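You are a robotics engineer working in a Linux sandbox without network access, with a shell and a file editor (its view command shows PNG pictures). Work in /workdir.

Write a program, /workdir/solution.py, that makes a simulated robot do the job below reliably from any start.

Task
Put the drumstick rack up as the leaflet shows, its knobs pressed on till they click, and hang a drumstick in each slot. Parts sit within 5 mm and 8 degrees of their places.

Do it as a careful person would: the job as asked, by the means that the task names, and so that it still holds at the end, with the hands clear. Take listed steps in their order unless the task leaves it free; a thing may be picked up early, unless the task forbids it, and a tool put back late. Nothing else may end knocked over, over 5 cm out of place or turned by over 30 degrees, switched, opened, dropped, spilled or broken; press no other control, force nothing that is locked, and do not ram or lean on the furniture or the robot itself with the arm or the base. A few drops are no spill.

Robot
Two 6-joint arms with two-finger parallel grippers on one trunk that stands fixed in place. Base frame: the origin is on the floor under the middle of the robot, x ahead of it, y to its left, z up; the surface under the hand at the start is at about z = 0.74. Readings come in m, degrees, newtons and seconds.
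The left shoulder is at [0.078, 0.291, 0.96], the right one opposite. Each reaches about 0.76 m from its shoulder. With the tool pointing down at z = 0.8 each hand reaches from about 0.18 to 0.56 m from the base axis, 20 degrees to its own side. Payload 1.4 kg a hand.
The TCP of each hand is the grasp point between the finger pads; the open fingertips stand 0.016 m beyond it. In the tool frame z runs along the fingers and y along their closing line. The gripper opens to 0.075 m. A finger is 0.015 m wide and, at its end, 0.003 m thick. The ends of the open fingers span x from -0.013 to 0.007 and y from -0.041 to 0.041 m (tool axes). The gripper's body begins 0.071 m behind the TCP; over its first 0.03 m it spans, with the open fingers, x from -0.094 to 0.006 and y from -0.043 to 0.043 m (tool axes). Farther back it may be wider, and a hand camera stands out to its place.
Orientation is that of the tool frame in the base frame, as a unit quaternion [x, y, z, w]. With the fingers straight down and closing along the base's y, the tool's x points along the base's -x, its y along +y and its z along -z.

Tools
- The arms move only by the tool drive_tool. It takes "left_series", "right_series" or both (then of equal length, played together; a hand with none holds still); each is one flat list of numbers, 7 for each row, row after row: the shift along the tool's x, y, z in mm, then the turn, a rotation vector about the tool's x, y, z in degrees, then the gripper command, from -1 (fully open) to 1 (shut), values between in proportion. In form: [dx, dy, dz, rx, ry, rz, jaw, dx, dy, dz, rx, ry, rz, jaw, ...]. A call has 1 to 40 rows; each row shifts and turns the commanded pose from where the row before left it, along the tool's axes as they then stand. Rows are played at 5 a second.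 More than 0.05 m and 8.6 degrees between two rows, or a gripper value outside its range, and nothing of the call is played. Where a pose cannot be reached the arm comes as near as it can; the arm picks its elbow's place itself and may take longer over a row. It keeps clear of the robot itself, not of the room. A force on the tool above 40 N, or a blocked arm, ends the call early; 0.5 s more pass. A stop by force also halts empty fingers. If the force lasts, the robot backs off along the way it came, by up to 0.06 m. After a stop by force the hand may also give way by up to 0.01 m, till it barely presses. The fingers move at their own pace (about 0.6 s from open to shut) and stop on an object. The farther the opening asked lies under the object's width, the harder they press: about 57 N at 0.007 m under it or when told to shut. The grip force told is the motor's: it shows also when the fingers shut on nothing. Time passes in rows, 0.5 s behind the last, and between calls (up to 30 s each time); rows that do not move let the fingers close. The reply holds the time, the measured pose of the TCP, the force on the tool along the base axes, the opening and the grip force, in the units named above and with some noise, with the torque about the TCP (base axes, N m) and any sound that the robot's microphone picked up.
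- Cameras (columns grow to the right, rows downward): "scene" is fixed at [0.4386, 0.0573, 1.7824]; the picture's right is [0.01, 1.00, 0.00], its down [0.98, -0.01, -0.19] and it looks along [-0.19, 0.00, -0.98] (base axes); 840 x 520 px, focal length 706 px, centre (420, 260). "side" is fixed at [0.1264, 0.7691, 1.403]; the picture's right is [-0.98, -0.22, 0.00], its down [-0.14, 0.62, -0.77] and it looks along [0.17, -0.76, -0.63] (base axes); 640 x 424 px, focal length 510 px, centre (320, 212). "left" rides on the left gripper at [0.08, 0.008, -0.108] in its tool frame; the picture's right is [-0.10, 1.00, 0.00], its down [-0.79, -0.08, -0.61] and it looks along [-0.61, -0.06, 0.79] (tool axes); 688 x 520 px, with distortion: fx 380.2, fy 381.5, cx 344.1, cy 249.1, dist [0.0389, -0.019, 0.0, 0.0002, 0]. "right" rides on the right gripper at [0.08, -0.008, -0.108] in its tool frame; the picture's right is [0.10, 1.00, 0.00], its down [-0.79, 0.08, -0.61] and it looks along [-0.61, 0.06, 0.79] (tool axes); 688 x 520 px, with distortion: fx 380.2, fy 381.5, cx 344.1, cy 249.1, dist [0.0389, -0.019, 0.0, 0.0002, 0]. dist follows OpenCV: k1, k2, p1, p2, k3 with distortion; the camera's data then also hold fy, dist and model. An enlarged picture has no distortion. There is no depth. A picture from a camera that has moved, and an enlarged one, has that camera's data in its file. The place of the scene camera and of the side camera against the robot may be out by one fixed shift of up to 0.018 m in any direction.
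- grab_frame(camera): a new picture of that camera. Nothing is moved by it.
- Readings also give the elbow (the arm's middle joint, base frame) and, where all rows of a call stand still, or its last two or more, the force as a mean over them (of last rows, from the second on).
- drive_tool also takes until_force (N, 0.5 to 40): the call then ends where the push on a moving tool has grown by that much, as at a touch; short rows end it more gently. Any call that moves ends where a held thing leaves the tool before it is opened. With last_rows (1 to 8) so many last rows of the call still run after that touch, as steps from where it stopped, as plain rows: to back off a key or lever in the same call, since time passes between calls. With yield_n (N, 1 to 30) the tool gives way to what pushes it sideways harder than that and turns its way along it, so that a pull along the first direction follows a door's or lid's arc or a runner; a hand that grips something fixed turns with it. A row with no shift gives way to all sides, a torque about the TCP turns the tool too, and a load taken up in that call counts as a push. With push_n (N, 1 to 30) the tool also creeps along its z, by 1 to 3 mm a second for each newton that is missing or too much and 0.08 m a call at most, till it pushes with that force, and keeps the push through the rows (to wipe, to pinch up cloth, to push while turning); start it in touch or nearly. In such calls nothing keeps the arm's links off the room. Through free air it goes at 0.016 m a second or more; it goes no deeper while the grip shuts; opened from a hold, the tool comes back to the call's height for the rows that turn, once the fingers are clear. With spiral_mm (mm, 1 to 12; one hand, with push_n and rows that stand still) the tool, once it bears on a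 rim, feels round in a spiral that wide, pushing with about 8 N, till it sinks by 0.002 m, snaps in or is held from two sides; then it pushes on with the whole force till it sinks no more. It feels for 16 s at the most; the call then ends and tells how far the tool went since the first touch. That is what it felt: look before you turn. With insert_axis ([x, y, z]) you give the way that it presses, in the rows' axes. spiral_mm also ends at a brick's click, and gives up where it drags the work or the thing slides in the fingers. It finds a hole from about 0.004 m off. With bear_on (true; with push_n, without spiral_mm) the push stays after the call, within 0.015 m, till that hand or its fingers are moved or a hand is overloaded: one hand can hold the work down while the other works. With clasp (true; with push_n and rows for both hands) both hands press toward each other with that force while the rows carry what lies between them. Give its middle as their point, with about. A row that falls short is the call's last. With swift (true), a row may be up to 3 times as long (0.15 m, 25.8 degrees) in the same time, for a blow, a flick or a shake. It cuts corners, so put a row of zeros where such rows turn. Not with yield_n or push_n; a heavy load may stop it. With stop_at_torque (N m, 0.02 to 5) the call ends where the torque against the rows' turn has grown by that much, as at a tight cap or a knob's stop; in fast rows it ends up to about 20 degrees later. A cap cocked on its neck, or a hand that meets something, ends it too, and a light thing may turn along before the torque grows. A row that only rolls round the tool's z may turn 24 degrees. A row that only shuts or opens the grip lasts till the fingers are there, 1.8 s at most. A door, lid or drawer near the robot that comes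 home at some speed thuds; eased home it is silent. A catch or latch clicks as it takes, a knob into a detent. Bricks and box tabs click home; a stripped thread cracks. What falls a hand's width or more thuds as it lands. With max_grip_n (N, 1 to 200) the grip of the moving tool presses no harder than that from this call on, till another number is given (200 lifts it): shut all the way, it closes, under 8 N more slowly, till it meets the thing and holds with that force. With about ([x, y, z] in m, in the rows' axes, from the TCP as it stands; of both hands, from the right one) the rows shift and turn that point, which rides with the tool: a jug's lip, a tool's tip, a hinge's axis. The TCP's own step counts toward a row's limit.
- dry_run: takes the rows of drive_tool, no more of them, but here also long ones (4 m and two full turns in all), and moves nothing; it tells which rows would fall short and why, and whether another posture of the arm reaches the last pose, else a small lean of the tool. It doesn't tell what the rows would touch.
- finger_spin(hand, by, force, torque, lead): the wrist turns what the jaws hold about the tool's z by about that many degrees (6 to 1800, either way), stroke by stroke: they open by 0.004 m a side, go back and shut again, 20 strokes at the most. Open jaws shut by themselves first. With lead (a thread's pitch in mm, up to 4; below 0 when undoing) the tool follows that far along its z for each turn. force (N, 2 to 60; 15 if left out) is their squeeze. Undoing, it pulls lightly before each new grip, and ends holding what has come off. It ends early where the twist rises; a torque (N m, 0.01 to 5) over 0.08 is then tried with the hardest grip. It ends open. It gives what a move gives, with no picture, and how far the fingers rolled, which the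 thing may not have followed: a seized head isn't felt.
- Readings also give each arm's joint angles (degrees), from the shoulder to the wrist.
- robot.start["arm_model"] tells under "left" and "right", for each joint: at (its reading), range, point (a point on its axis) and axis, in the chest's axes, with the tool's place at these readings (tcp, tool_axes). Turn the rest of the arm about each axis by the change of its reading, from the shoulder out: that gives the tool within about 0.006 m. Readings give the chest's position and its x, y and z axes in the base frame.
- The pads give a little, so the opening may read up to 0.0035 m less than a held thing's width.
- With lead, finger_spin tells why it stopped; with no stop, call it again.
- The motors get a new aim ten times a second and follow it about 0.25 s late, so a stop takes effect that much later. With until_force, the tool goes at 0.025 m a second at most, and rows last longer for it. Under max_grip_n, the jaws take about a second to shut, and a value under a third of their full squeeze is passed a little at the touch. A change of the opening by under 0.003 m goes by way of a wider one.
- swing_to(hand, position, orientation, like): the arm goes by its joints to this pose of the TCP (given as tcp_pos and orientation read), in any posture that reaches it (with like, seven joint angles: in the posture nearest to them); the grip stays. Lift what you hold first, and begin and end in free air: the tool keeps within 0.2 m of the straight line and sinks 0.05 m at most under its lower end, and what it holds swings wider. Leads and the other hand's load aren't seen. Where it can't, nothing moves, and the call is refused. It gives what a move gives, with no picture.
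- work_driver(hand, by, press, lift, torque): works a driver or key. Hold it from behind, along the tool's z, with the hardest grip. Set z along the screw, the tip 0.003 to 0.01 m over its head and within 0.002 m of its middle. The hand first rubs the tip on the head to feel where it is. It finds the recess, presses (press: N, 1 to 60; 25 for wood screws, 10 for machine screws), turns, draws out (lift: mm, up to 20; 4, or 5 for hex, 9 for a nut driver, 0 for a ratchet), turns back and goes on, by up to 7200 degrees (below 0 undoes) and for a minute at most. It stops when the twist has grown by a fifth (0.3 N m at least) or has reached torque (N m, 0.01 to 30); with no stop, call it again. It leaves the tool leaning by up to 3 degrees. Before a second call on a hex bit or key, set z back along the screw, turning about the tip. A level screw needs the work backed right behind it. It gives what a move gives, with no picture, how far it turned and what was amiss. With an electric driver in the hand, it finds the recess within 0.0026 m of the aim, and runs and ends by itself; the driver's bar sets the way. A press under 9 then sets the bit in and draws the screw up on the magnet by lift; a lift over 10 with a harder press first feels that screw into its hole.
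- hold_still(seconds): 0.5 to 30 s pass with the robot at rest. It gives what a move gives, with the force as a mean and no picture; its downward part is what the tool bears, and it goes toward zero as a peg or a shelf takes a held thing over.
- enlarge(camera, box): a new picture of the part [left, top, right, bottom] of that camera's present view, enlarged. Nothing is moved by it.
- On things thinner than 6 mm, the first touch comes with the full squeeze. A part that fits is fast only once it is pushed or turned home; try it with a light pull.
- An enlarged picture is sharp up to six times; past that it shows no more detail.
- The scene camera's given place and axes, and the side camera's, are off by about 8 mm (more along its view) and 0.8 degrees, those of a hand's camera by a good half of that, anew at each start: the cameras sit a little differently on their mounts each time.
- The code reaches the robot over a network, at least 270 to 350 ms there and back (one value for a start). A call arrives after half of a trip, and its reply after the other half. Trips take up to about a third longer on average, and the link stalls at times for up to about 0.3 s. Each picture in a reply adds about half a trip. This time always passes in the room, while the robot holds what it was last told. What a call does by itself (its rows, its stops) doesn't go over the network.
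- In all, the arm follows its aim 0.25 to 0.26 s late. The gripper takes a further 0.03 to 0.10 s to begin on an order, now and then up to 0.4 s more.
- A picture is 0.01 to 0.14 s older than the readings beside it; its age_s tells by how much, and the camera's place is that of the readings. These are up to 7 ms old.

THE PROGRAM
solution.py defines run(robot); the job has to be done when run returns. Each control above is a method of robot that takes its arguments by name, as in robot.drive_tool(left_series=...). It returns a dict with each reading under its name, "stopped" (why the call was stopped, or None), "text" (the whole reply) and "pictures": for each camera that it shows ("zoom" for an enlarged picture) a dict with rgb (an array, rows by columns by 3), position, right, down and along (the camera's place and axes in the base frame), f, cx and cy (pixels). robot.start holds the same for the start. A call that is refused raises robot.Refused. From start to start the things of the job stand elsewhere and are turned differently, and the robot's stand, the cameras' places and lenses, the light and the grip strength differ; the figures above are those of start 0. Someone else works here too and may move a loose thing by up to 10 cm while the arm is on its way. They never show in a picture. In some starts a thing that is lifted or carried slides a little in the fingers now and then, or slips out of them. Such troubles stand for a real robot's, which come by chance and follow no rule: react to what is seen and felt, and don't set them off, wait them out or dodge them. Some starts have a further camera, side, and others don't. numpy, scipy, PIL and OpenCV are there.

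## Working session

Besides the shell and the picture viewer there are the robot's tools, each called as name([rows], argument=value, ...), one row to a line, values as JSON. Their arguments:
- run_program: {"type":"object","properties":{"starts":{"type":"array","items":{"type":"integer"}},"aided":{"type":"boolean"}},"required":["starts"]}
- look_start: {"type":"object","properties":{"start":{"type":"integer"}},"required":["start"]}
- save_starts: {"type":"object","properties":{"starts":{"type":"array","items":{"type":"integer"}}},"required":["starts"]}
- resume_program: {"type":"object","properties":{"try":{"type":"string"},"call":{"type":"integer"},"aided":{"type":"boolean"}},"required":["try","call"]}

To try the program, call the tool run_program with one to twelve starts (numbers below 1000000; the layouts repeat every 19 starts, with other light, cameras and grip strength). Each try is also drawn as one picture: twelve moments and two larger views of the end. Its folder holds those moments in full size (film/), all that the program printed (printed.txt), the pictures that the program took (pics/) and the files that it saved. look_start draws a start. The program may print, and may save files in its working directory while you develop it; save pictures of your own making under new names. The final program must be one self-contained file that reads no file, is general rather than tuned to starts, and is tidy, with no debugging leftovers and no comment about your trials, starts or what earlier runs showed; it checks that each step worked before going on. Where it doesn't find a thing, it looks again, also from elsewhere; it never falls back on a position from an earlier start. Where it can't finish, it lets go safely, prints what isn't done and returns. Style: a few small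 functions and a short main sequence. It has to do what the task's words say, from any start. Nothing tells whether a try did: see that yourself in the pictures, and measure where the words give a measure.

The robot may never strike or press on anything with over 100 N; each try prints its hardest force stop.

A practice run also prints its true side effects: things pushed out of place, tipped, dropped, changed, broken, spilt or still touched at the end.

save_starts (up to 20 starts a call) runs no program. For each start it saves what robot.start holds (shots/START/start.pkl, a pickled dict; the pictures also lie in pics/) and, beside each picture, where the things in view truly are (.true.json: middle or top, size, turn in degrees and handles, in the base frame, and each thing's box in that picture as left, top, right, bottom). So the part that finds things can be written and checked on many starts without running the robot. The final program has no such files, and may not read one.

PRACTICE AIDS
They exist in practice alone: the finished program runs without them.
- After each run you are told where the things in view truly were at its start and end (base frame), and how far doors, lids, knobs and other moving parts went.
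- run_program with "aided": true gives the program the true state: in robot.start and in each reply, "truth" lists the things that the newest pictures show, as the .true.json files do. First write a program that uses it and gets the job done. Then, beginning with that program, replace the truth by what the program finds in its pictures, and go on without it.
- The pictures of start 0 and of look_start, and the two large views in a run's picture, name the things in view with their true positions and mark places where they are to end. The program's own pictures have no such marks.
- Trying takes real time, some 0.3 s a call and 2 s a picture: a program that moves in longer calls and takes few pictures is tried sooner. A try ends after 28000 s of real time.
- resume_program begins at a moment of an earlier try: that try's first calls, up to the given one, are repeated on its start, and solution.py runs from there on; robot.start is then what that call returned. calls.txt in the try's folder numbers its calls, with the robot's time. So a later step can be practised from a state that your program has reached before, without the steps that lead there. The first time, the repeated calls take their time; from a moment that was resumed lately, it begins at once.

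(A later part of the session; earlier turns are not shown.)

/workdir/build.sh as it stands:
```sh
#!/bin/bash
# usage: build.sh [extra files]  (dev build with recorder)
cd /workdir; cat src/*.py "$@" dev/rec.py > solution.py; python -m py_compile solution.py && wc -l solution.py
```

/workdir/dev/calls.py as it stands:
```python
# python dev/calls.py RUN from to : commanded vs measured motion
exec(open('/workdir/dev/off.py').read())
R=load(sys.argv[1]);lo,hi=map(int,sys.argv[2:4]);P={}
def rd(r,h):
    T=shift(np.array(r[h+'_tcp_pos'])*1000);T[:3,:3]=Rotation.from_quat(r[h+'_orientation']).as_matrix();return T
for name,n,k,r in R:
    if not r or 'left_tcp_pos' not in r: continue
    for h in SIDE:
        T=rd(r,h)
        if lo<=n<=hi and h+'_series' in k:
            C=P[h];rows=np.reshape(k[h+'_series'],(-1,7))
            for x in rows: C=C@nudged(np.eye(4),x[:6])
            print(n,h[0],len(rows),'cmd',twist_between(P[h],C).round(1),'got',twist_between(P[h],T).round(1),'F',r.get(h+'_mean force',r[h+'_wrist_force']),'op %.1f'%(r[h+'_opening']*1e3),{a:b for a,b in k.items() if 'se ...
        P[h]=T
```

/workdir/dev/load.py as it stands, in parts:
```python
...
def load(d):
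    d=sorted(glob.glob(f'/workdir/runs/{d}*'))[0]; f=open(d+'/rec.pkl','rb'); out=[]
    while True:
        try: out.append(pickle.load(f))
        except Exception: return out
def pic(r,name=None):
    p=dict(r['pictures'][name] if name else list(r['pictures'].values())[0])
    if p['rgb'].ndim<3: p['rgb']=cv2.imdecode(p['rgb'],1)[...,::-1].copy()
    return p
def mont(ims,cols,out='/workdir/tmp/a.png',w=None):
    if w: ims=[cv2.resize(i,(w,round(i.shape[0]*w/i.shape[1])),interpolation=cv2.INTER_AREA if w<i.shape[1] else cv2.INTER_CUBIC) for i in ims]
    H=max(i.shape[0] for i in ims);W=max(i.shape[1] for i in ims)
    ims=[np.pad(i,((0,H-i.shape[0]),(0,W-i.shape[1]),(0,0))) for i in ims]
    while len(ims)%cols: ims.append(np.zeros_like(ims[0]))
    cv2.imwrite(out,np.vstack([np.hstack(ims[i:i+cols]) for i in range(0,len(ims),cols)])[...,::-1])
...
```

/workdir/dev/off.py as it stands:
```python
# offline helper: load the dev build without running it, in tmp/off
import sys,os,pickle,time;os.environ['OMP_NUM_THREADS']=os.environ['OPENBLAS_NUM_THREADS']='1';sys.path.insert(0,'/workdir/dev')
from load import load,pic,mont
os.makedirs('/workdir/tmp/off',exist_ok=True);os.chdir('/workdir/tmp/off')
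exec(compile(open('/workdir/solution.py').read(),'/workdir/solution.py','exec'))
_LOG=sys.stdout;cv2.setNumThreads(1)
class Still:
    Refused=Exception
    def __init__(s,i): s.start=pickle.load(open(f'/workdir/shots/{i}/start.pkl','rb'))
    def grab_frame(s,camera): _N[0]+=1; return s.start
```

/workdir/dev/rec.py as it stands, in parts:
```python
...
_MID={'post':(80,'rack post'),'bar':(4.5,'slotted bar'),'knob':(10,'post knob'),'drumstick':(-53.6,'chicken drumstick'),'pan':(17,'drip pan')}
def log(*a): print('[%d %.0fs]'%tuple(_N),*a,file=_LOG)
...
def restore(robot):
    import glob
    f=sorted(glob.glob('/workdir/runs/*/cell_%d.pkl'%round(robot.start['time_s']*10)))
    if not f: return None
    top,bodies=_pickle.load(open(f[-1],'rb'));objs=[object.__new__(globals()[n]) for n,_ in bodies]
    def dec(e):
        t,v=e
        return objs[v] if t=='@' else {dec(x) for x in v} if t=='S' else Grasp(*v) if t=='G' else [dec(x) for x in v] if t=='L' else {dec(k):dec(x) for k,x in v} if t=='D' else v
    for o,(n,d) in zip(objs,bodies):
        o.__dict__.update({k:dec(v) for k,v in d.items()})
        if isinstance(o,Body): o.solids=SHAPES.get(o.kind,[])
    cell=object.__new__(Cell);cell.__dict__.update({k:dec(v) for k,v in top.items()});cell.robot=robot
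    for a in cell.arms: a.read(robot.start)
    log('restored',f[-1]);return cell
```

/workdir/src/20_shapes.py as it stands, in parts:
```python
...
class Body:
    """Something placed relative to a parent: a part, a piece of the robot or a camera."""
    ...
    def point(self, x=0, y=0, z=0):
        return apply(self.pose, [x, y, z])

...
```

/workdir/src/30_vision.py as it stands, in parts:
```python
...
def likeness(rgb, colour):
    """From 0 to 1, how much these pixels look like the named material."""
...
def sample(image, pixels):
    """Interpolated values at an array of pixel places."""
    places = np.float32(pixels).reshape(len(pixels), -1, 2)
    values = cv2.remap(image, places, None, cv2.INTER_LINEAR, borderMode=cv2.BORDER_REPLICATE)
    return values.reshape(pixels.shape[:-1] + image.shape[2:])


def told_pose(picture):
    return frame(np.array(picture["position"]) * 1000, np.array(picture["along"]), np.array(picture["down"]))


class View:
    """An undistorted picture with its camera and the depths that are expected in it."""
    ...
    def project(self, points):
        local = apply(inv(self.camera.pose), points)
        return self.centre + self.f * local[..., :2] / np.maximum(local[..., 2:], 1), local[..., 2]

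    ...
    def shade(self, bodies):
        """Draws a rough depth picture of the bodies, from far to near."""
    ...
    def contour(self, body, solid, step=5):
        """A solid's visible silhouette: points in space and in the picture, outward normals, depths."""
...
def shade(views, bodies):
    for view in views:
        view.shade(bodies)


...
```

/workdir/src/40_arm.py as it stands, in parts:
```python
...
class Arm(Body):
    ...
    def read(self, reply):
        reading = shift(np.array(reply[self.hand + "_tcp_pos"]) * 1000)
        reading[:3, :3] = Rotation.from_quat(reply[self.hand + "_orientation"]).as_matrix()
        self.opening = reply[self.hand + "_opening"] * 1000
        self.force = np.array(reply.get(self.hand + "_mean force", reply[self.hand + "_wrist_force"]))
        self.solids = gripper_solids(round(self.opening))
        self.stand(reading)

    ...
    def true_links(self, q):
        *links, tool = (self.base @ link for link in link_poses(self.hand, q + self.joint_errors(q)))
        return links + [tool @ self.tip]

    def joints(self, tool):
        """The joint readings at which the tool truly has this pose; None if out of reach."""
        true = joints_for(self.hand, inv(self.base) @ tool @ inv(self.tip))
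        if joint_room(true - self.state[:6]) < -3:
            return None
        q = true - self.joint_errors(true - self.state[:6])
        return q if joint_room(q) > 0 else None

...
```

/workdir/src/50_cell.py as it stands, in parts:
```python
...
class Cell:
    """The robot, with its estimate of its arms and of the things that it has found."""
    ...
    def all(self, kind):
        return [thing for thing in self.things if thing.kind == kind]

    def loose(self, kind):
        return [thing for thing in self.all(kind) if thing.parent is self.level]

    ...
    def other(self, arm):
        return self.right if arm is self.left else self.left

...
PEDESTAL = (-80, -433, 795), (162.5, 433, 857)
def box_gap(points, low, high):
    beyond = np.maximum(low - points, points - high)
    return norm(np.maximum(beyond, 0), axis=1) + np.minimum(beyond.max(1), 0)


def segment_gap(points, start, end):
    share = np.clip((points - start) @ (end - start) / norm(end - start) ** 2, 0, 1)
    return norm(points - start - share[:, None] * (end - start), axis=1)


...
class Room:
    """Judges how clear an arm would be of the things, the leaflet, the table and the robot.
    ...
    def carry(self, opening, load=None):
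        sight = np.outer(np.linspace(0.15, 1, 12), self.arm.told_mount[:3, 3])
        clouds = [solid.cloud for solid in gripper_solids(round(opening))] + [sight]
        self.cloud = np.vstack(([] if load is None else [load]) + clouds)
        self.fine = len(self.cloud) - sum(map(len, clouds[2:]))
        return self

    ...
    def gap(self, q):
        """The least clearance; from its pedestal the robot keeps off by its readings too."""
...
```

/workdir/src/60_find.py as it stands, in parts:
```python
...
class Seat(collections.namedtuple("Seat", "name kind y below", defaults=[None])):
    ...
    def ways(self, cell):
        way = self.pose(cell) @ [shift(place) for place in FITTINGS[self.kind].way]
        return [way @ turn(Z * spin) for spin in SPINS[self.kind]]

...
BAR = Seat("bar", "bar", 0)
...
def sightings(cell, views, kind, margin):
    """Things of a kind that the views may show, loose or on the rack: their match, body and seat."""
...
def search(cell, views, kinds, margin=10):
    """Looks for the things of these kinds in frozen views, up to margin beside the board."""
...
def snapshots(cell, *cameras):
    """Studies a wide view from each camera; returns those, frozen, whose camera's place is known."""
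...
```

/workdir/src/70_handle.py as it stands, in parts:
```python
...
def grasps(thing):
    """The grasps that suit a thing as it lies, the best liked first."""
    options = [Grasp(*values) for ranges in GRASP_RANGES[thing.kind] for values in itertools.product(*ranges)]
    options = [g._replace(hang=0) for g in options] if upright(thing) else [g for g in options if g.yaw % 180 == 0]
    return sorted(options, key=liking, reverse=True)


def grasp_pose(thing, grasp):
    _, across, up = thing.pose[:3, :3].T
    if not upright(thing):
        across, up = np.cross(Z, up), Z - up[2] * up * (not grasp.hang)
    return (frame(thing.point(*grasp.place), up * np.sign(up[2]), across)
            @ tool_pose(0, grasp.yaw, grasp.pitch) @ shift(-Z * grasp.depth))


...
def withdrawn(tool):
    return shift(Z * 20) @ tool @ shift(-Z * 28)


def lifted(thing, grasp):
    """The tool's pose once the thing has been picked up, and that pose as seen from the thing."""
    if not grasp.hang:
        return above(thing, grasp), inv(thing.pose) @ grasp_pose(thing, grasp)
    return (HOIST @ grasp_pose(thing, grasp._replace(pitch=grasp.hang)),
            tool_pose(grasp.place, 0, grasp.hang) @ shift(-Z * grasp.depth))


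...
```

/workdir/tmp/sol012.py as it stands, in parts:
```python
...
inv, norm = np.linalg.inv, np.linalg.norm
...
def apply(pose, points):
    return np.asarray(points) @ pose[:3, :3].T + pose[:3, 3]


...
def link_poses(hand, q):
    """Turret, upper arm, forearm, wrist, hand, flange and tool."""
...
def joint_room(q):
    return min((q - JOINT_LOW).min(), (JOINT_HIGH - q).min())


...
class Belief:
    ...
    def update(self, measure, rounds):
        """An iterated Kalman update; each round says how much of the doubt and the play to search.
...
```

View /workdir/tmp/a.png

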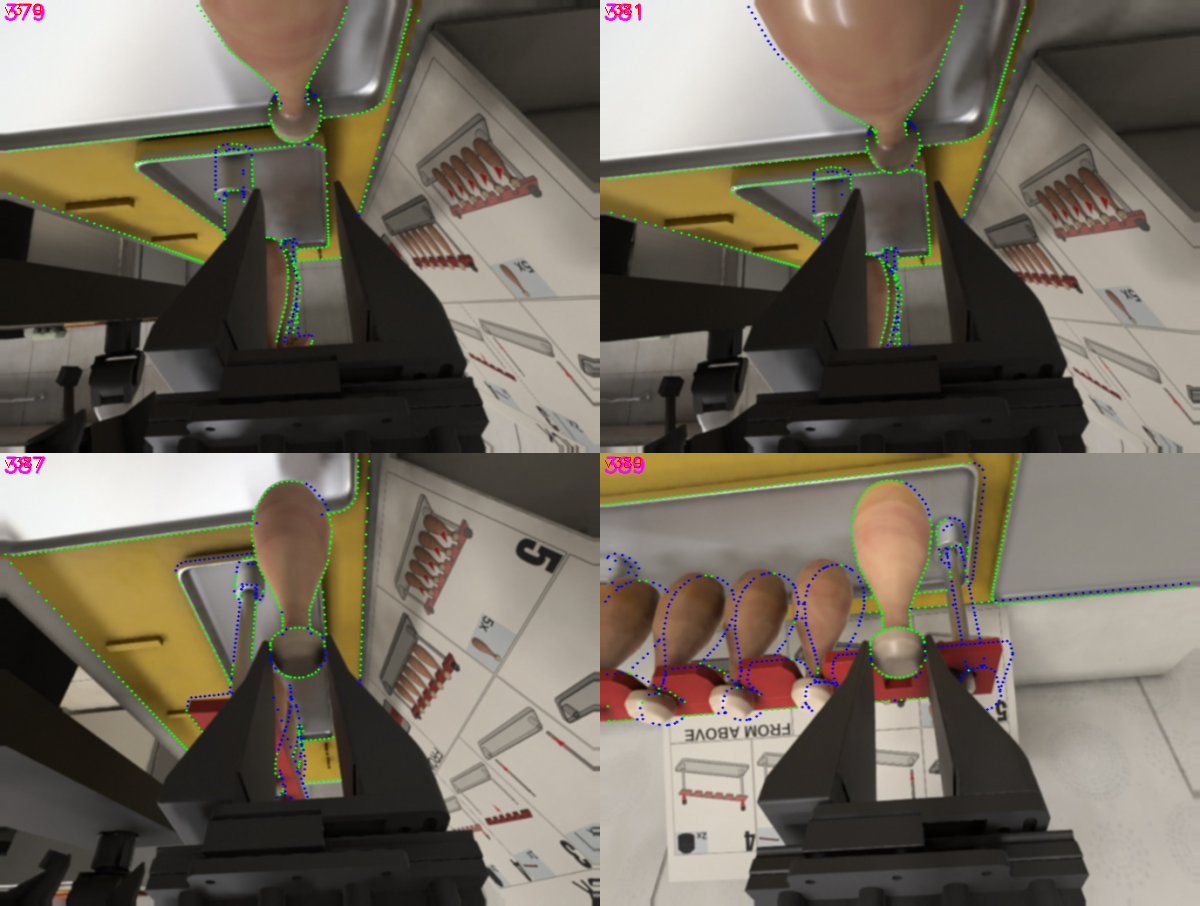

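```bash
cd /workdir; cat > dev/cell.py <<'E'
# offline: cell_of(run, stamp) restores a saved cell; parts(room,q) splits the clearance
exec(open('/workdir/dev/off.py').read())
import glob
def cell_of(run,stamp):
    R=load(run);r=[r for _,n,k,r in R if r and 'left_tcp_pos' in r and round(r['time_s']*10)==stamp][-1]
    f=glob.glob(f'/workdir/runs/{run}/cell_{stamp}.pkl');g=glob.glob;glob.glob=lambda p:f
    class Rb: start=r;Refused=Exception
    c=restore(Rb);glob.glob=g;return c
def parts(self,q):
    links = self.arm.true_links(q)
    points, shoulder, elbow = self.points(links), links[0][:3, 3], links[2][:3, 3]
    hand, (x, _, z) = points[:len(self.cloud)], (local := apply(self.to_board, points)).T
    th=self.things.query(points, distance_upper_bound=40)[0]
    P=dict(thf=th[:self.fine].min(),thb=th[self.fine:].min()-4,bo=box_gap(local, (-150, -440, -99), (150, 440, 0)).min(),pt=box_gap(points, *PEDESTAL).min() - 3,pr=box_gap(self.points(link_poses(self.arm.hand, q)), *PEDESTAL).min() - 7,
      lf=(0.866 * (150 - x) + 0.5 * (z + 8)).min(),ot=self.other.query(points[::2], distance_upper_bound=70)[0].min() - 25,
      ua=segment_gap(hand, shoulder, elbow).min() - 60,tu=segment_gap(hand, shoulder, shoulder - 130 * Z).min() - 65,jr=joint_room(q)/3)
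    return {k:round(float(v),1) for k,v in P.items() if v<4}
E
cat > tmp/k2.py <<'E'
exec(open('/workdir/dev/cell.py').read())
c=cell_of(sys.argv[1],int(sys.argv[2]));k=c.loose('bar')[0];print(k.pose,[ (f.kind,f.point()) for f in c.fixtures])
for a in c.arms:
    print(a.hand,a.state[:6],a.state[12:18]);R=[]
    room=Room(c,a,[k],alone=True)
    for g in grasps(k):
        room.carry(g.width+g.spare);raised,hold=lifted(k,g);way=BAR.ways(c)[0]
        Q=[a.joints(t) for t in (grasp_pose(k,g),raised,*way@hold,withdrawn(way[-1]@hold))]
        if all(q is not None for q in Q): R.append((min(min(room.gap(q),joint_room(q)/3) for q in Q),g,Q))
    for e,g,Q in sorted(R,key=lambda r:-r[0])[:6]:
        room.carry(g.width+g.spare);print(round(e,1),tuple(g),[parts(room,q) for q in Q])
E
python tmp/k2.py 015_start20 2930; grep -A3 -E "other way|\] post \[" runs/015_start16/log.txt | grep -E "other way|\] post \[" | cut -c1-250; grep "strayed? post" runs/015_start16/log.txt | tail -10
```

```text
[0 0s] restored /workdir/runs/015_start20/cell_2930.pkl
[[  1.    -0.     0.   223.43]
 [  0.     1.     0.    68.13]
 [ -0.    -0.     1.   762.47]
 [  0.     0.     0.     1.  ]] [('post holder', array([ 289.99, -161.84,  770.04])), ('post holder', array([ 291.65, -226.33,  770.72])), ('bar holder', array([223.52,  68.14, 762.22]))]
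left [-0.3   0.19 -0.42  3.66  0.28 -0.33] [-1.   -0.47 -0.27  0.12 -0.91  0.04]
-3.5 ((-11, 26.5, 4.5), 35, 13, 0, -11, 8, 0) [{'bo': 3.9, 'pr': -3.5}, {}, {'jr': 0.7}, {'jr': 2.1}, {'jr': 2.7}, {'jr': 3.5}, {}, {'jr': 0.5}]
-3.5 ((-11, 26.5, 4.5), 35, 13, 0, -8, 13.5, 0) [{'pr': -3.5}, {}, {'jr': 1.4}, {'jr': 2.8}, {'jr': 3.4}, {}, {}, {'jr': 1.3}]
-6.3 ((-11, 26.5, 4.5), 35, 13, 0, -5, 13.5, 0) [{'pt': 0.8, 'pr': -6.3}, {}, {'jr': 2.5}, {'jr': 4.0}, {}, {}, {}, {'jr': 2.5}]
-7.2 ((-11, -26.5, 4.5), 35, 13, 0, -5, 13.5, 0) [{'pt': 1.0, 'pr': -7.2}, {}, {'jr': 1.0}, {'jr': 2.6}, {'jr': 3.2}, {'jr': 4.0}, {}, {'jr': 0.9}]
-7.3 ((0, 26.5, 4.5), 48, 13, -90, 37, 13.5, 0) [{'pt': 3.3, 'pr': -7.3}, {'pr': -1.3}, {}, {}, {}, {}, {}, {}]
-7.3 ((0, 26.5, 4.5), 48, 13, -90, 28, 13.5, 0) [{'pt': 3.3, 'pr': -7.3}, {'pr': 0.5}, {}, {}, {}, {}, {}, {}]
right [-0.2   0.08 -0.28  0.27 -1.45  2.31] [ 1.56 -0.15  0.01 -0.1  -0.93 -0.06]
-0.5 ((0, -26.5, 4.5), 48, 13, 90, 46, 13.5, 0) [{'pt': 3.9, 'pr': -0.5}, {'pt': 3.9, 'pr': 2.8}, {}, {}, {}, {}, {}, {}]
-0.5 ((0, -26.5, 4.5), 48, 13, 90, 37, 13.5, 0) [{'pt': 3.8, 'pr': -0.5}, {'pr': 3.9}, {}, {}, {}, {}, {}, {}]
-0.8 ((0, -26.5, 4.5), 48, 13, 90, 46, 9, 0) [{'bo': 3.5, 'pt': 3.9, 'pr': -0.8}, {'pt': 3.9, 'pr': 2.5}, {}, {}, {}, {}, {}, {}]
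-0.9 ((0, -26.5, 4.5), 48, 13, 90, 28, 13.5, 0) [{'pt': 3.8, 'pr': -0.9}, {}, {}, {}, {}, {}, {}, {}]
-0.9 ((0, 26.5, 4.5), 48, 13, 90, 46, 13.5, 0) [{'pt': 3.7, 'pr': -0.9}, {'pt': 3.7, 'pr': 2.3}, {}, {}, {}, {}, {}, {}]
-0.9 ((0, -26.5, 4.5), 48, 13, 90, 37, 9, 0) [{'bo': 3.6, 'pt': 3.8, 'pr': -0.9}, {'pt': 4.0, 'pr': 2.9}, {}, {}, {}, {}, {}, {}]
[10 24s] post [(0.7, 338, -176, 767, ''), (0.7, 338, -111, 767, ''), (0.6, 494, -111, 768, ''), (0.59, 493, -177, 768, ''), (0.56, 485, 322, 793, ''), (0.56, 491, -84, 745, ''), (0.55, 485, 483, 771, '')]
[57 154s] post [(0.67, 492, 174, 756, ''), (0.64, 338, -111, 769, 'K'), (0.64, 491, -287, 784, ''), (0.57, 345, -121, 764, ''), (0.53, 496, -110, 771, ''), (0.49, 486, 317, 773, ''), (0.47, 486, 476, 772, '')]
[98 273s] post [(1.09, 420, 270, 758, 'K'), (0.73, 420, 270, 758, 'S'), (0.69, 491, 13, 749, ''), (0.66, 339, -110, 772, ''), (0.58, 492, -287, 785, ''), (0.57, 496, -112, 770, ''), (0.46, 492, -101, 785, '')]
[102 288s] SETBACK the post lies the other way round
[109 314s] post [(1.07, 420, 270, 758, 'K'), (0.8, 483, 171, 764, 'K'), (0.7, 420, 270, 758, 'S'), (0.69, 492, 24, 748, ''), (0.64, 340, -110, 770, ''), (0.61, 497, -112, 770, ''), (0.56, 492, -132, 785, '')]
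[112 333s] SETBACK the post lies the other way round
[119 360s] post [(1.08, 420, 270, 758, 'K'), (0.71, 420, 270, 758, 'S'), (0.64, 339, -110, 770, ''), (0.61, 499, -111, 769, ''), (0.59, 478, 25, 741, 'K'), (0.57, 492, -138, 785, ''), (0.54, 491, -292, 785, '')]
[123 378s] SETBACK the post lies the other way round
[130 403s] post [(1.1, 420, 270, 758, 'K'), (0.73, 420, 269, 758, 'S'), (0.65, 340, -110, 771, ''), (0.64, 495, -112, 775, 'K'), (0.6, 500, -112, 770, ''), (0.47, 493, -86, 785, ''), (0.46, 503, 78, 777, '')]
[134 421s] SETBACK the post lies the other way round
[90 225s] strayed? post 0.34 0.4 [10.96  1.11  1.81  0.63 -0.02  0.05] 
[90 225s] strayed? post 0.34 0.4 [   9.88 -165.76    6.81 -177.58   -1.13   -2.55] 
[102 288s] strayed? post 0.47 0.5 [12.14  6.48 -5.65 -0.65 -0.03 -1.29] 
[102 288s] strayed? post 0.47 0.63 [ -6.7  157.58   6.55 178.6   -4.01  -0.19] YES
[112 333s] strayed? post 0.29 0.5 [ -4.45   8.6  -10.12   4.75  -0.29   2.07] YES
[112 333s] strayed? post 0.49 0.57 [  -1.46 -158.26  -18.35  178.96   -0.99    0.16] YES
[123 378s] strayed? post 0.31 0.49 [ 0.73 -3.43  5.28 -0.06 -0.34 -2.49] 
[123 378s] strayed? post 0.31 0.53 [ 152.48   -5.77    5.08    2.97 -179.04   -1.33] YES
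[134 421s] strayed? post 0.5 0.58 [-3.16 -8.77  6.25 -0.14 -0.32 -5.57] 
[134 421s] strayed? post 0.5 0.58 [150.8  -24.45   7.99  14.05 179.17   0.88] YES
```

```bash
cd /workdir; cat > tmp/pv.py <<'E'
exec(open('/workdir/dev/off.py').read())
ims=[]
for run in sys.argv[1:]:
    R=load(run);k=0
    for name,n,kw,r in R[:22]:
        if not r or not r.get('pictures') or name=='start' or name=='drive_tool': continue
        p=pic(r);T=[t for t in r.get('truth',[]) if t['name']=='rack post']
        if not T or k>=5: continue
        c=np.mean([t['centre'] for t in T],0)*1000;v=View(p,Body('c',told_pose(p)));px,d=v.project(c[None]);h=100*v.f/d[0]
        M=np.array([[150/h,0,150-px[0,0]*150/h],[0,150/h,150-px[0,1]*150/h]]);ims.append(cv2.warpAffine(p['rgb'],M,(300,300),flags=cv2.INTER_CUBIC));k+=1
    while len(ims)%5: ims.append(0*ims[0])
mont(ims,5)
E
python tmp/pv.py 015_start16 015_start25 015_start20
```

```text
(no output)
```

View /workdir/tmp/a.png

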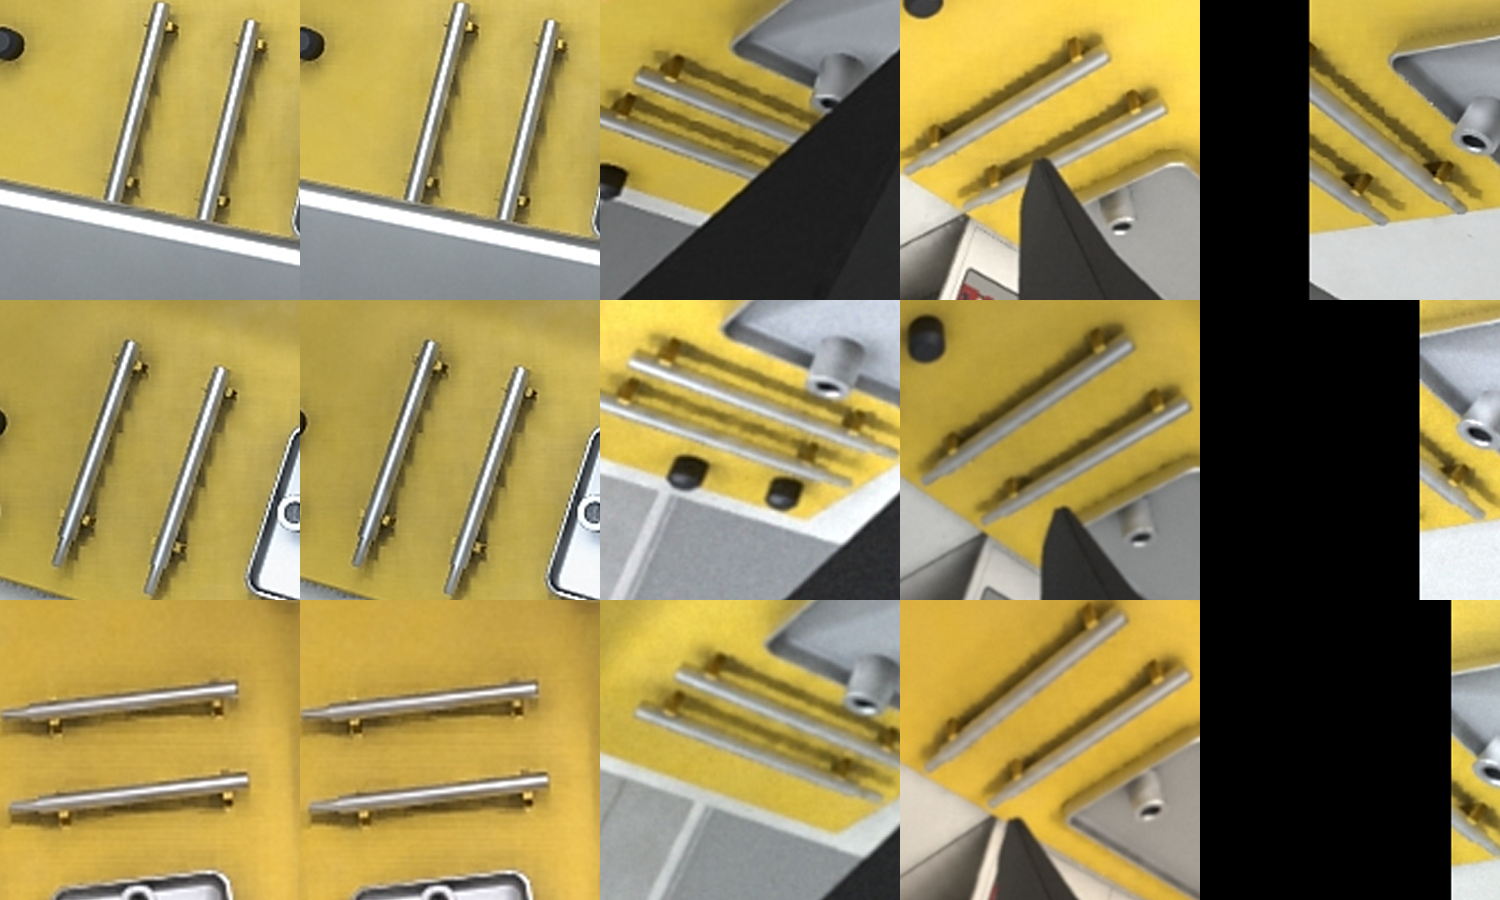

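```bash
cd /workdir; cat dev/replay.py tmp/surv.py
```

```text
# replays a recorded try through the present build, whatever the arguments: python dev/replay.py RUN [last call]
exec(open('/workdir/dev/off.py').read())
class Done(BaseException): pass
class Replay:
    class Refused(Exception): pass
    def __init__(s,d,last=10**9):
        s.R=[r for r in load(d) if r[3] is not None];s.k=1;s.last=last;s.start=s.un(s.R[0][3]);s.prev=s.start
    def un(s,r): return {**r,'pictures':{c:pic(r,c) for c in r['pictures']}}
    def drive_tool(s,**k):
        if s.k>=len(s.R) or s.k>s.last: raise Done
        if s.R[s.k][0]=='drive_tool': s.prev=s.un(s.R[s.k][3]);s.k+=1
        _N[0]=s.k-1;return s.prev
    def grab_frame(s,camera,box=None):
        if camera=='scene' and s.R[s.k-1][2].get('camera')=='scene': return s.un(s.R[s.k-1][3])
        while s.k<len(s.R) and not(s.R[s.k][2].get('camera')==camera and ('box' in s.R[s.k][2])==(box is not None)):
            if s.R[s.k][0]=='drive_tool':
                s.prev=s.un(s.R[s.k][3])
                for a in CELL[0].arms: a.read(s.prev)
            s.k+=1
        if s.k>=len(s.R) or s.k>s.last: raise Done
        s.k+=1;_N[0]=s.k-1;return s.un(s.R[s.k-1][3])
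    enlarge=grab_frame
CELL=[None];_ci=Cell.__init__
def _init(c,r): CELL[0]=c;_ci(c,r)
Cell.__init__=_init
def replay(d,last=10**9):
    os.system('rm -f v*.jpg')
    try: run(Replay(d,last))
    except Done: pass
    return CELL[0]
if __name__=='__main__':
    c=replay(sys.argv[1],*map(int,sys.argv[2:]))
    print([(t.kind[:4],*t.point().round(1).tolist()) for t in c.things])
def resume(d,call,last=10**9):
    """offline: restore the cell saved at that call, and replay the recorded replies from there"""
    r=Replay(d,last);r.start=r.prev=r.un(r.R[call][3]);r.k=call+1;_N[0]=call
    c=CELL[0]=restore(r);c.robot=_Rec(r);return c
import sys;A=sys.argv[1:];__name__='x'
exec(open('/workdir/dev/replay.py').read())
Cell.study=_study
for d in A:
    _LOG=open('/workdir/tmp/off/surv_%s.txt'%d,'w');r=Replay(d);t=time.time();c=Cell(_Rec(r));_N[0]=0;_TRUTH.clear()
    try: survey(c)
    except Done: pass
    T={(t['name'],tuple(t['centre'])) for v in _TRUTH.values() for t in v};E=[]
    for b in c.things:
        if b.kind in _MID: E.append((b.kind,min((b.point(0,0,_MID[b.kind][0])-np.array(p)*1000 for n,p in T if n==_MID[b.kind][1]),key=norm)))
    e0=dict(E)['pan'];print(d,len(c.things),'%.0fs'%(time.time()-t),'pan',e0,' '.join('%s %.1f'%(k[0],norm(e-e0)) for k,e in E),'z doubt',max(c.belief.between(b,c.board,b.middle())[2,2]**.5 for b in c.things).round(2),flush=True)
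```

```bash
cd /workdir; cat > dev/looks.py <<'E'
# offline: episodes(run) yields (call, cell, frozen views, truth) for every look-round that ends in a saved cell
exec(open('/workdir/dev/cell.py').read())
import re
Cell.study=_study
def episodes(run,most=3):
    R=[r for r in load(run) if r[3] is not None]
    for N in map(int,re.findall(r'SAVED call (\d+)',open(f'/workdir/runs/{run}/log.txt').read())):
        S=[n for n in range(max(N-20,1),N) if R[n][2].get('camera')=='scene']
        if not S: continue
        c=cell_of(run,round(R[N][3]['time_s']*10));views=[];T={}
        for n in range(S[-1]-3,N):
            name,_,k,r=R[n]
            if name=='drive_tool':
                for a in c.arms: a.read(r)
            elif n>=S[-1] and name=='grab_frame' and len(views)<most:
                c.robot.grab_frame=staticmethod(lambda camera:{'pictures':{camera:pic(r,camera)}})
                views+=snapshots(c,*[x for x in (c.scene,c.left.camera,c.right.camera) if x.kind==k['camera']])
                T.update({(t['name'],tuple(t['centre'])):t for t in r.get('truth',[])})
        yield N,c,views,list(T.values())
def wrong(t,T): return min([norm(t.point(0,0,_MID[t.kind][0])-np.array(x['centre'])*1000) for x in T if x['name']==_MID[t.kind][1]]+[999])
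E
cat > tmp/s1.py <<'E'
exec(open('/workdir/dev/looks.py').read())
_LOG=open('/dev/null','w')
def standout(views, thing):
    solid, shares = thing.solids[0], [0]
    for view in views:
        _, pixels, normals, _ = view.contour(thing, solid)
        if len(pixels):
            inside, outside = (likeness(sample(view.rgb, pixels + k * normals), solid.colour) for k in (-2.5, 3.5))
            shares += list(inside - outside)
    return np.mean(shares)
kind=sys.argv[1]
for run in sys.argv[2:]:
  for N,c,views,T in itertools.islice(episodes(run),3):
    search(c,views,[]);c.things=[t for t in c.things if t.kind!=kind or t in c.loads];shade(views,c.things)
    F=[(m,standout(views,t),wrong(t,T),s) for m,t,s in sightings(c,views,kind,80)]
    print(run,N,' '.join('%s%.2f/%.2f%s'%('*' if e<6 else '+' if e<20 else '',m,s,'S'*bool(seat)) for m,s,e,seat in sorted(F,key=lambda f:-f[0])[:11]),flush=True)
E
python tmp/s1.py post 015_start16 015_start25 015_start4 & python tmp/s1.py post 015_start20 015_start19 015_start31; wait;  python tmp/s1.py knob 015_start16 015_start25 & python tmp/s1.py drumstick 015_start20 015_start19 ; wait
```

```text
Traceback (most recent call last):
  File "/workdir/tmp/s1.py", line 13, in <module>
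    for N,c,views,T in itertools.islice(episodes(run),3):
                       ~~~~~~~~~~~~~~~~^^^^^^^^^^^^^^^^^
  File "<string>", line 17, in episodes
  File "/workdir/solution.py", line 1139, in snapshots
    cell.study(view, least=0.5, guesses=12)
    ~~~~~~~~~~^^^^^^^^^^^^^^^^^^^^^^^^^^^^^
  File "/workdir/solution.py", line 765, in study
    self.belief.fit(views, large, least, guesses)
    ~~~~~~~~~~~~~~~^^^^^^^^^^^^^^^^^^^^^^^^^^^^^^
  File "/workdir/solution.py", line 516, in fit
    trials.append((*self.descend(views, bodies, states, guess), self.hits, self.match(*bodies)))
                    ~~~~~~~~~~~~^^^^^^^^^^^^^^^^^^^^^^^^^^^^^^
  File "/workdir/solution.py", line 495, in descend
    self.hits = {**self.hits, **dict.fromkeys(bodies, ())}
                   ^^^^^^^^^
AttributeError: 'Belief' object has no attribute 'hits'
Traceback (most recent call last):
  File "/workdir/tmp/s1.py", line 13, in <module>
    for N,c,views,T in itertools.islice(episodes(run),3):
                       ~~~~~~~~~~~~~~~~^^^^^^^^^^^^^^^^^
  File "<string>", line 17, in episodes
  File "/workdir/solution.py", line 1139, in snapshots
    cell.study(view, least=0.5, guesses=12)
    ~~~~~~~~~~^^^^^^^^^^^^^^^^^^^^^^^^^^^^^
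  File "/workdir/solution.py", line 765, in study
    self.belief.fit(views, large, least, guesses)
    ~~~~~~~~~~~~~~~^^^^^^^^^^^^^^^^^^^^^^^^^^^^^^
  File "/workdir/solution.py", line 516, in fit
    trials.append((*self.descend(views, bodies, states, guess), self.hits, self.match(*bodies)))
                    ~~~~~~~~~~~~^^^^^^^^^^^^^^^^^^^^^^^^^^^^^^
  File "/workdir/solution.py", line 495, in descend
    self.hits = {**self.hits, **dict.fromkeys(bodies, ())}
                   ^^^^^^^^^
AttributeError: 'Belief' object has no attribute 'hits'
Traceback (most recent call last):
  File "/workdir/tmp/s1.py", line 13, in <module>
    for N,c,views,T in itertools.islice(episodes(run),3):
                       ~~~~~~~~~~~~~~~~^^^^^^^^^^^^^^^^^
  File "<string>", line 17, in episodes
  File "/workdir/solution.py", line 1139, in snapshots
    cell.study(view, least=0.5, guesses=12)
    ~~~~~~~~~~^^^^^^^^^^^^^^^^^^^^^^^^^^^^^
  File "/workdir/solution.py", line 765, in study
    self.belief.fit(views, large, least, guesses)
    ~~~~~~~~~~~~~~~^^^^^^^^^^^^^^^^^^^^^^^^^^^^^^
  File "/workdir/solution.py", line 516, in fit
    trials.append((*self.descend(views, bodies, states, guess), self.hits, self.match(*bodies)))
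                    ~~~~~~~~~~~~^^^^^^^^^^^^^^^^^^^^^^^^^^^^^^
  File "/workdir/solution.py", line 495, in descend
    self.hits = {**self.hits, **dict.fromkeys(bodies, ())}
                   ^^^^^^^^^
AttributeError: 'Belief' object has no attribute 'hits'
Traceback (most recent call last):
  File "/workdir/tmp/s1.py", line 13, in <module>
    for N,c,views,T in itertools.islice(episodes(run),3):
                       ~~~~~~~~~~~~~~~~^^^^^^^^^^^^^^^^^
  File "<string>", line 17, in episodes
  File "/workdir/solution.py", line 1139, in snapshots
    cell.study(view, least=0.5, guesses=12)
    ~~~~~~~~~~^^^^^^^^^^^^^^^^^^^^^^^^^^^^^
  File "/workdir/solution.py", line 765, in study
    self.belief.fit(views, large, least, guesses)
    ~~~~~~~~~~~~~~~^^^^^^^^^^^^^^^^^^^^^^^^^^^^^^
  File "/workdir/solution.py", line 516, in fit
    trials.append((*self.descend(views, bodies, states, guess), self.hits, self.match(*bodies)))
                    ~~~~~~~~~~~~^^^^^^^^^^^^^^^^^^^^^^^^^^^^^^
  File "/workdir/solution.py", line 495, in descend
    self.hits = {**self.hits, **dict.fromkeys(bodies, ())}
                   ^^^^^^^^^
AttributeError: 'Belief' object has no attribute 'hits'
```

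```bash
cd /workdir; sed -i "s/    for a in cell.arms: a.read(robot.start)/    cell.belief.hits={}\n    for a in cell.arms: a.read(robot.start)/" dev/rec.py; ./build.sh; (python tmp/s1.py post 015_start16 015_start25 015_start4 & python tmp/s1.py post 015_start20 015_start19 015_start31; wait;  python tmp/s1.py knob 015_start16 015_start25 ; python tmp/s1.py drumstick 015_start20 015_start19 ) 2>&1 | tail -40 | cut -c4-200
```

```text
1703 solution.py
_start16 23 0.68/0.00 *0.63/0.50 0.61/0.00 *0.58/0.51 0.57/0.00 +0.55/0.50 +0.52/0.49 0.32/0.04 0.27/0.00 0.22/0.02 0.22/0.00S
_start20 21 *0.73/0.64 *0.71/0.63 *0.65/0.63 0.64/0.18 *0.63/0.64 0.63/0.12 0.37/0.34 0.33/0.31 0.27/0.29 0.26/0.28 0.16/0.02S
_start16 58 0.71/0.00 *0.55/0.41 +0.55/0.18 0.49/0.00 0.47/0.00 0.44/0.00 0.43/0.00 0.42/0.00 0.42/0.00 0.39/0.12 0.30/0.01S
_start20 56 0.72/0.19 0.70/0.20 0.64/0.00 0.64/0.00 +0.56/0.61 *0.48/0.61 0.21/0.01S 0.19/-0.02S 0.18/0.21 0.16/0.18 0.14/0.19
_start20 121 *0.69/0.04S *0.68/0.23S 0.68/0.00 0.65/0.00 0.43/0.28 0.41/0.27 0.39/0.27 0.37/0.25 0.16/0.23 0.15/0.23 0.15/0.22
_start16 99 *0.73/0.04S *0.66/0.50 *0.59/0.50 0.47/0.00 0.46/0.00 0.45/0.00 0.44/0.00 0.42/0.00 0.42/0.00 0.41/0.00 0.41/0.00
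_start19 23 *0.77/0.62 *0.71/0.64 *0.67/0.62 0.66/0.00 0.63/0.00 *0.63/0.61 0.57/0.00 0.50/0.00 0.48/0.00 0.34/0.00S 0.21/0.00
_start25 21 *0.67/0.59 *0.65/0.57 *0.65/0.46 *0.58/0.56 0.26/0.24 0.23/0.20 0.22/0.00S 0.20/0.20 0.20/0.23 0.18/0.26 0.18/0.24
_start19 252 0.68/0.00 *0.62/0.05S *0.59/0.06S 0.46/0.00 0.46/0.00 0.45/0.00 0.44/0.00 0.43/0.00 0.40/0.00 0.40/0.00 0.37/0.00
_start25 63 0.75/0.22 0.71/0.21 *0.70/0.20 +0.69/0.31 0.28/0.29 0.26/0.01S 0.25/0.30 0.22/0.01S 0.20/0.29 0.19/0.28 0.17/0.14
_start25 96 *0.70/0.04S 0.65/0.21 *0.65/0.54 0.64/0.19 *0.56/0.54 0.28/0.30 0.27/0.29 0.25/0.07 0.18/0.03S 0.17/0.07 0.16/0.08
_start19 340 0.65/0.00 *0.63/0.05S *0.61/0.04S 0.60/0.05 0.58/0.03 0.47/0.00 0.46/0.00 0.45/0.00 0.44/0.00 0.41/0.00 0.38/0.00
_start4 23 *0.73/0.63 *0.72/0.60 0.67/0.00 *0.65/0.60 0.64/0.00 *0.64/0.60 0.59/0.00 0.56/0.00 0.52/0.00 0.48/0.00 0.21/0.01S
_start31 23 *0.73/0.62 *0.71/0.63 0.70/0.00 0.69/0.00 *0.66/0.59 0.64/0.00 *0.61/0.60 0.58/0.00 0.53/0.00 0.39/0.00 0.19/0.02S
_start16 23 *0.82/0.90 *0.79/0.86 *0.64/0.92 *0.64/0.86 *0.53/0.86 *0.49/0.82 0.33/0.56 0.27/0.55 0.25/0.41 0.23/0.62 0.20/0.28
_start16 58 *0.62/0.91 *0.62/0.90 *0.47/0.91 *0.47/0.88 *0.46/0.88 *0.39/0.82 0.33/0.56 0.31/0.39 0.27/0.57 0.25/0.29 0.23/0.62
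_start16 99 *0.71/0.85 *0.68/0.78 *0.55/0.87 *0.51/0.78 *0.45/0.77 *0.44/0.69 0.33/0.56 0.27/0.57 0.25/0.43 0.23/0.62 0.23/0.50
_start25 21 *0.83/0.88 *0.82/0.88 *0.65/0.94 *0.64/0.92 *0.56/0.86 *0.42/0.72 0.29/0.48 0.25/0.33 0.23/0.43 0.18/0.18 0.10/0.44
_start25 63 *0.60/0.90 *0.60/0.90 *0.45/0.90 *0.45/0.90 *0.45/0.90 *0.39/0.79 0.29/0.49 0.25/0.33 0.23/0.45 0.08/0.45 0.03/0.51
_start25 96 *0.79/0.88 *0.78/0.87 *0.64/0.88 *0.62/0.89 *0.51/0.89 *0.47/0.87 0.34/0.55 0.23/0.42 0.20/0.33 0.19/0.36 0.09/0.22
_start20 21 *0.87/0.93 *0.80/0.69 *0.70/0.71 *0.67/0.57 0.39/0.33 0.21/0.15 0.19/0.06 0.16/0.07
_start20 56 *0.83/0.81 *0.78/0.80 *0.73/0.70 *0.69/0.73 *0.67/0.75 0.46/0.43 0.33/0.33 0.18/0.06
_start20 121 *0.81/0.84 *0.79/0.74 *0.70/0.76 *0.68/0.75 0.41/0.34 0.33/0.35 0.28/0.28 0.17/0.13
_start19 23 *0.86/0.83 *0.81/0.73 *0.81/0.79 *0.80/0.93 *0.74/0.80 0.53/0.56 0.29/0.04 0.22/0.18
_start19 252 *0.87/0.92 *0.85/0.70 *0.82/0.54 *0.73/0.59S *0.72/0.69 0.41/0.19 0.31/0.33 0.27/0.26 0.20/0.02 0.06/0.04S 0.06/0.01S
_start19 340 *0.89/0.78 *0.76/0.66S *0.70/0.52S *0.69/0.55S *0.68/0.73 0.38/0.34 0.34/0.28 0.30/0.04 0.29/0.34 0.18/0.24 0.18/-0.02
```

```bash
cd /workdir; for f in runs/0*/log.txt; do grep -H "left the tool" $f | cut -c1-110; done; python dev/calls.py 015_start19 241 243 | cut -c1-150;  python dev/calls.py 015_start19 329 331 | cut -c1-150; grep -h -E "at grasp|\] opening" runs/015_start19/log.txt | tail -14; grep -h GRIP runs/015_start19/log.txt | sed -E 's/ +err.*GRIP//' | awk 'NR%3==0' | tr '\n' ' '
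```

```text
runs/011_start4/log.txt:[65 186s]    reply drive_tool {'stopped': 'stopped in row 7 (right hand): the held thi
runs/012_start16/log.txt:[66 201s]    reply drive_tool {'stopped': 'stopped in row 10 (right hand): the held t
runs/015_start19/log.txt:[243 534s]    reply drive_tool {'stopped': 'stopped in row 17 (left hand): the held t
runs/015_start19/log.txt:[331 738s]    reply drive_tool {'stopped': 'stopped in row 17 (left hand): the held t
241 l 3 cmd [-1.   0.2 -0.4 -0.2 -0.1 -0. ] got [-0.6  0.8 -0.2 -0.1  0.1  0.1] F [0.93, 0.11, 0.48] op 33.1 {'until_force': 14} 
242 l 2 cmd [0. 0. 0. 0. 0. 0.] got [ 0.   0.2 -0.6 -0.3 -0.2 -0.1] F [-2.88, -0.67, 0.52] op 25.7 {'max_grip_n': 4} 
243 l 20 cmd [ -0.8   1.3 143.8  25.9  -0.5  -2. ] got [ -0.3   0.5 128.4  23.   -0.4  -2.1] F [3.2, -0.2, 1.1] op 9.0 {} stopped in row 17 (left hand
329 l 3 cmd [-1.3 -0.9 -0.6 -0.1  0.1 -0.1] got [-1.8 -1.  -0.3 -0.2  0.2 -0.2] F [-0.58, -0.21, -0.3] op 33.1 {'until_force': 14} 
330 l 2 cmd [0. 0. 0. 0. 0. 0.] got [ 0.1 -0.3  0.1 -0.  -0.  -0.1] F [0.43, 0.22, -0.41] op 25.7 {'max_grip_n': 4} 
331 l 20 cmd [ -0.8   0.5 144.   15.4   1.9  -1.2] got [ -0.6   0.9 124.6  13.1   1.8  -1.2] F [-2.1, -0.9, -0.8] op 10.1 {} stopped in row 17 (left h
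[208 455s] at grasp [ 0.1  -0.24  0.37 -0.15 -0.   -0.2 ] [ 1.6   0.97 -0.38]
[209 457s] opening 25.7 [1.56 0.68 0.1 ]
[241 527s] at grasp [-0.38 -0.59 -0.21 -0.1  -0.14 -0.09] [0.93 0.11 0.48]
[242 529s] opening 25.7 [-2.88 -0.67  0.52]
[260 590s] at grasp [ 0.3  -0.41  0.81 -0.14 -0.15  0.23] [-1.03 -0.14  1.54]
[261 592s] opening 25.7 [-0.34 -0.08  1.14]
[294 665s] at grasp [-0.24  0.08 -0.88 -0.05  0.14  0.05] [-1.04 -0.57 -0.16]
[295 667s] opening 25.7 [ 0.18 -0.27  0.11]
[329 731s] at grasp [ 0.51  0.12 -0.26  0.04 -0.01  0.1 ] [-0.58 -0.21 -0.3 ]
[330 734s] opening 25.7 [ 0.43  0.22 -0.41]
[354 803s] at grasp [ 0.83  0.33 -0.58 -0.1  -0.09  0.2 ] [-6.2   1.93 15.4 ]
[355 805s] opening 25.7 [-2.57  2.93 15.87]
[383 864s] at grasp [0.27 0.37 0.42 0.29 0.03 0.18] [2.64 1.03 3.19]
[384 866s] opening 25.7 [3.11 1.18 2.37]
[38 104s] [2.0, -0.2, -2.1, -0.0, -0.1, 0.2] [51 126s] [1.9, -0.1, -2.0, -0.0, -0.1, 0.1] [71 178s] [-3.8, -0.1, -2.4, 0.0, -0.3, -0.0] [85 200s] [-4.0, -0.1, -2.5, -0.0, -0.2, -0.0] [107 256s] [-1.7, 0.0, 0.3, 0.2, 1.6, -0.3] [134 315s] [-1.6, -0.2, -0.1, 0.1, -0.8, -0.0] [142 335s] [-0.3, -0.2, -1.8, -0.3, -0.7, 0.1] [158 355s] [-0.3, -0.2, -1.8, -0.5, -1.1, 0.2] [178 402s] [1.1, -0.1, -2.0, -0.1, -3.3, 0.0] [188 415s] [1.5, -0.2, -2.6, -0.6, -2.4, 0.0] [216 481s] [0.3, 0.1, 0.2, 0.0, 0.7, 0.0] [230 501s] [-1.4, 0.1, 1.6, 0.2, 2.2, 0.4] [271 622s] [0.1, 0.1, 1.4, 0.8, 4.3, 0.1] [298 673s] [2.0, -0.0, 1.7, 0.4, 3.2, -0.2] [306 690s] [0.1, -0.0, 3.9, 0.8, 3.7, 0.1] [360 823s] [2.3, 0.4, 2.7, -2.2, 6.8, 0.9] [372 842s] [-0.7, 0.1, 7.4, -2.1, 7.9, 1.1] [392 884s] [2.5, 0.2, 1.2, 0.3, 6.1, 0.2] [403 897s] [2.6, 0.3, 1.3, 0.3, 5.9, 0.3] 
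```

```bash
cd /workdir; for r in 015_start4 015_start31 015_start19 012_start2 012_start0 011_start0 010_start0; do echo $r; awk '/err.*GRIP/{g=$0; sub(/.*GRIP/,"",g); if(n<9){a[n++]=g}} /\] opening/{o=$4;n=0} /INSTALLED drum/{print "   ",o,a[0],a[3],g}' runs/$r/log.txt; done; python - <<'E'
import sys;sys.path.insert(0,'dev')
from load import load
for r in ('015_start4','015_start31','015_start19','012_start2'):
    R=load(r);print(r,[(k['max_grip_n'],x['left_grip_force'] if 'left_series' in k else x['right_grip_force']) for _,n,k,x in R if 'max_grip_n' in k])
E
```

```text
015_start4
    26.200000000000003  [-0.3, 0.2, 0.7, -0.3, -2.8, 0.2]  [-2.4, 0.2, 2.2, 0.1, -1.4, 0.3]  [-2.4, 0.2, 2.4, 0.1, -1.4, 0.4]
    25.8  [0.4, 0.1, 0.9, 0.0, -4.7, -0.0]  [-1.4, 0.1, 3.1, 0.4, -3.3, 0.0]  [-1.2, 0.1, 3.1, 0.4, -3.4, 0.1]
    25.8  [1.1, 0.1, 1.5, -0.4, -3.8, 0.2]  [-0.7, 0.2, 4.1, -0.1, -3.0, 0.2]  [-0.6, 0.2, 4.1, -0.0, -3.0, 0.3]
    25.7  [-0.3, 0.1, -0.6, 0.3, 4.8, -0.0]  [-1.1, 0.2, 0.8, 0.7, 4.9, 0.2]  [-1.1, 0.2, 0.9, 0.8, 4.9, 0.3]
    25.7  [-0.0, 0.1, -0.2, -0.5, 5.8, 0.2]  [-0.5, 0.2, 0.9, -0.2, 5.3, 0.3]  [-0.4, 0.2, 0.9, -0.1, 5.1, 0.5]
015_start31
    25.7  [1.4, 0.1, 0.5, -0.1, 5.1, 0.1]  [1.1, 0.1, 1.5, 0.1, 5.1, 0.3]  [1.1, 0.0, 1.4, 0.1, 5.0, 0.5]
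    26.200000000000003  [-0.7, 0.0, 0.0, 0.0, 2.2, 0.0]  [-2.5, 0.1, 2.6, 0.4, 4.5, 0.0]  [-2.5, 0.1, 2.7, 0.5, 4.5, 0.1]
    25.7  [1.4, -0.1, 1.0, 1.2, 6.4, -0.4]  [-0.4, -0.0, 3.9, 1.9, 7.0, -0.3]  [-0.2, -0.0, 3.8, 1.9, 6.9, -0.3]
    25.9  [-0.3, 0.1, -0.7, -0.3, 8.9, 0.2]  [-1.5, 0.1, 1.0, -0.2, 8.3, 0.5]  [-1.4, 0.0, 1.0, -0.2, 8.3, 0.6]
    25.7  [0.6, 0.1, 0.2, -0.7, 8.1, 0.3]  [-0.7, 0.2, 2.3, -0.2, 8.5, 0.5]  [-0.9, -0.0, 2.4, -0.2, 7.3, 1.4]
015_start19
    25.7  [0.3, 0.1, 0.3, -0.1, 1.0, 0.1]  [-1.4, 0.1, 1.5, 0.2, 2.1, 0.3]  [-1.4, 0.1, 1.6, 0.2, 2.2, 0.4]
    25.7  [1.3, 0.0, 0.3, 0.5, 4.3, -0.2]  [0.0, 0.1, 1.4, 0.9, 4.4, 0.2]  [0.1, 0.1, 1.5, 0.9, 4.4, 0.2]
    25.7  [2.0, -0.0, 1.7, 0.4, 3.2, -0.2]  [0.1, -0.0, 3.9, 0.8, 3.7, 0.1]  [0.1, -0.0, 4.0, 0.8, 3.6, 0.1]
    25.7  [2.4, 0.4, 2.4, -2.1, 6.4, 0.8]  [-0.8, 0.1, 7.4, -2.2, 8.0, 1.0]  [-0.7, 0.1, 7.4, -2.1, 7.9, 1.1]
    25.7  [2.0, 0.1, 0.9, 0.2, 6.1, -0.0]  [2.6, 0.3, 1.3, 0.3, 6.0, 0.3]  [2.2, 0.3, 1.7, 0.4, 6.1, 0.3]
012_start2
012_start0
011_start0
010_start0
015_start4 [(200, 52.1), (200, 52.4), (200, 51.8), (200, 52.1), (200, 52.0), (200, 51.5), (4, 6.4), (200, 47.4), (4, 6.3), (200, 48.5), (4, 6.2), (200, 48.4), (4, 6.4), (200, 48.6), (4, 6.1), (200, 48.6)]
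015_start31 [(200, 57.5), (200, 57.9), (200, 57.9), (200, 58.6), (200, 58.6), (200, 58.1), (4, 6.7), (200, 53.8), (4, 7.3), (200, 52.7), (4, 8.1), (200, 53.1), (4, 7.6), (200, 54.2), (4, 7.4), (200, 54.4)]
015_start19 [(200, 56.3), (200, 57.0), (200, 56.9), (200, 56.4), (200, 56.8), (4, 6.6), (200, 53.3), (4, 6.3), (4, 7.3), (200, 53.3), (4, 7.1), (200, 53.2), (4, 7.0), (4, 6.7), (200, 52.1), (4, 7.8), (200, 52.6)]
012_start2 [(200, 54.9), (200, 54.6), (200, 55.2), (200, 55.2), (200, 54.5), (4, 8.3), (200, 51.2), (4, 6.7), (200, 51.6), (4, 6.0), (200, 51.3), (4, 6.5), (200, 51.2), (4, 6.7), (200, 51.3)]
```

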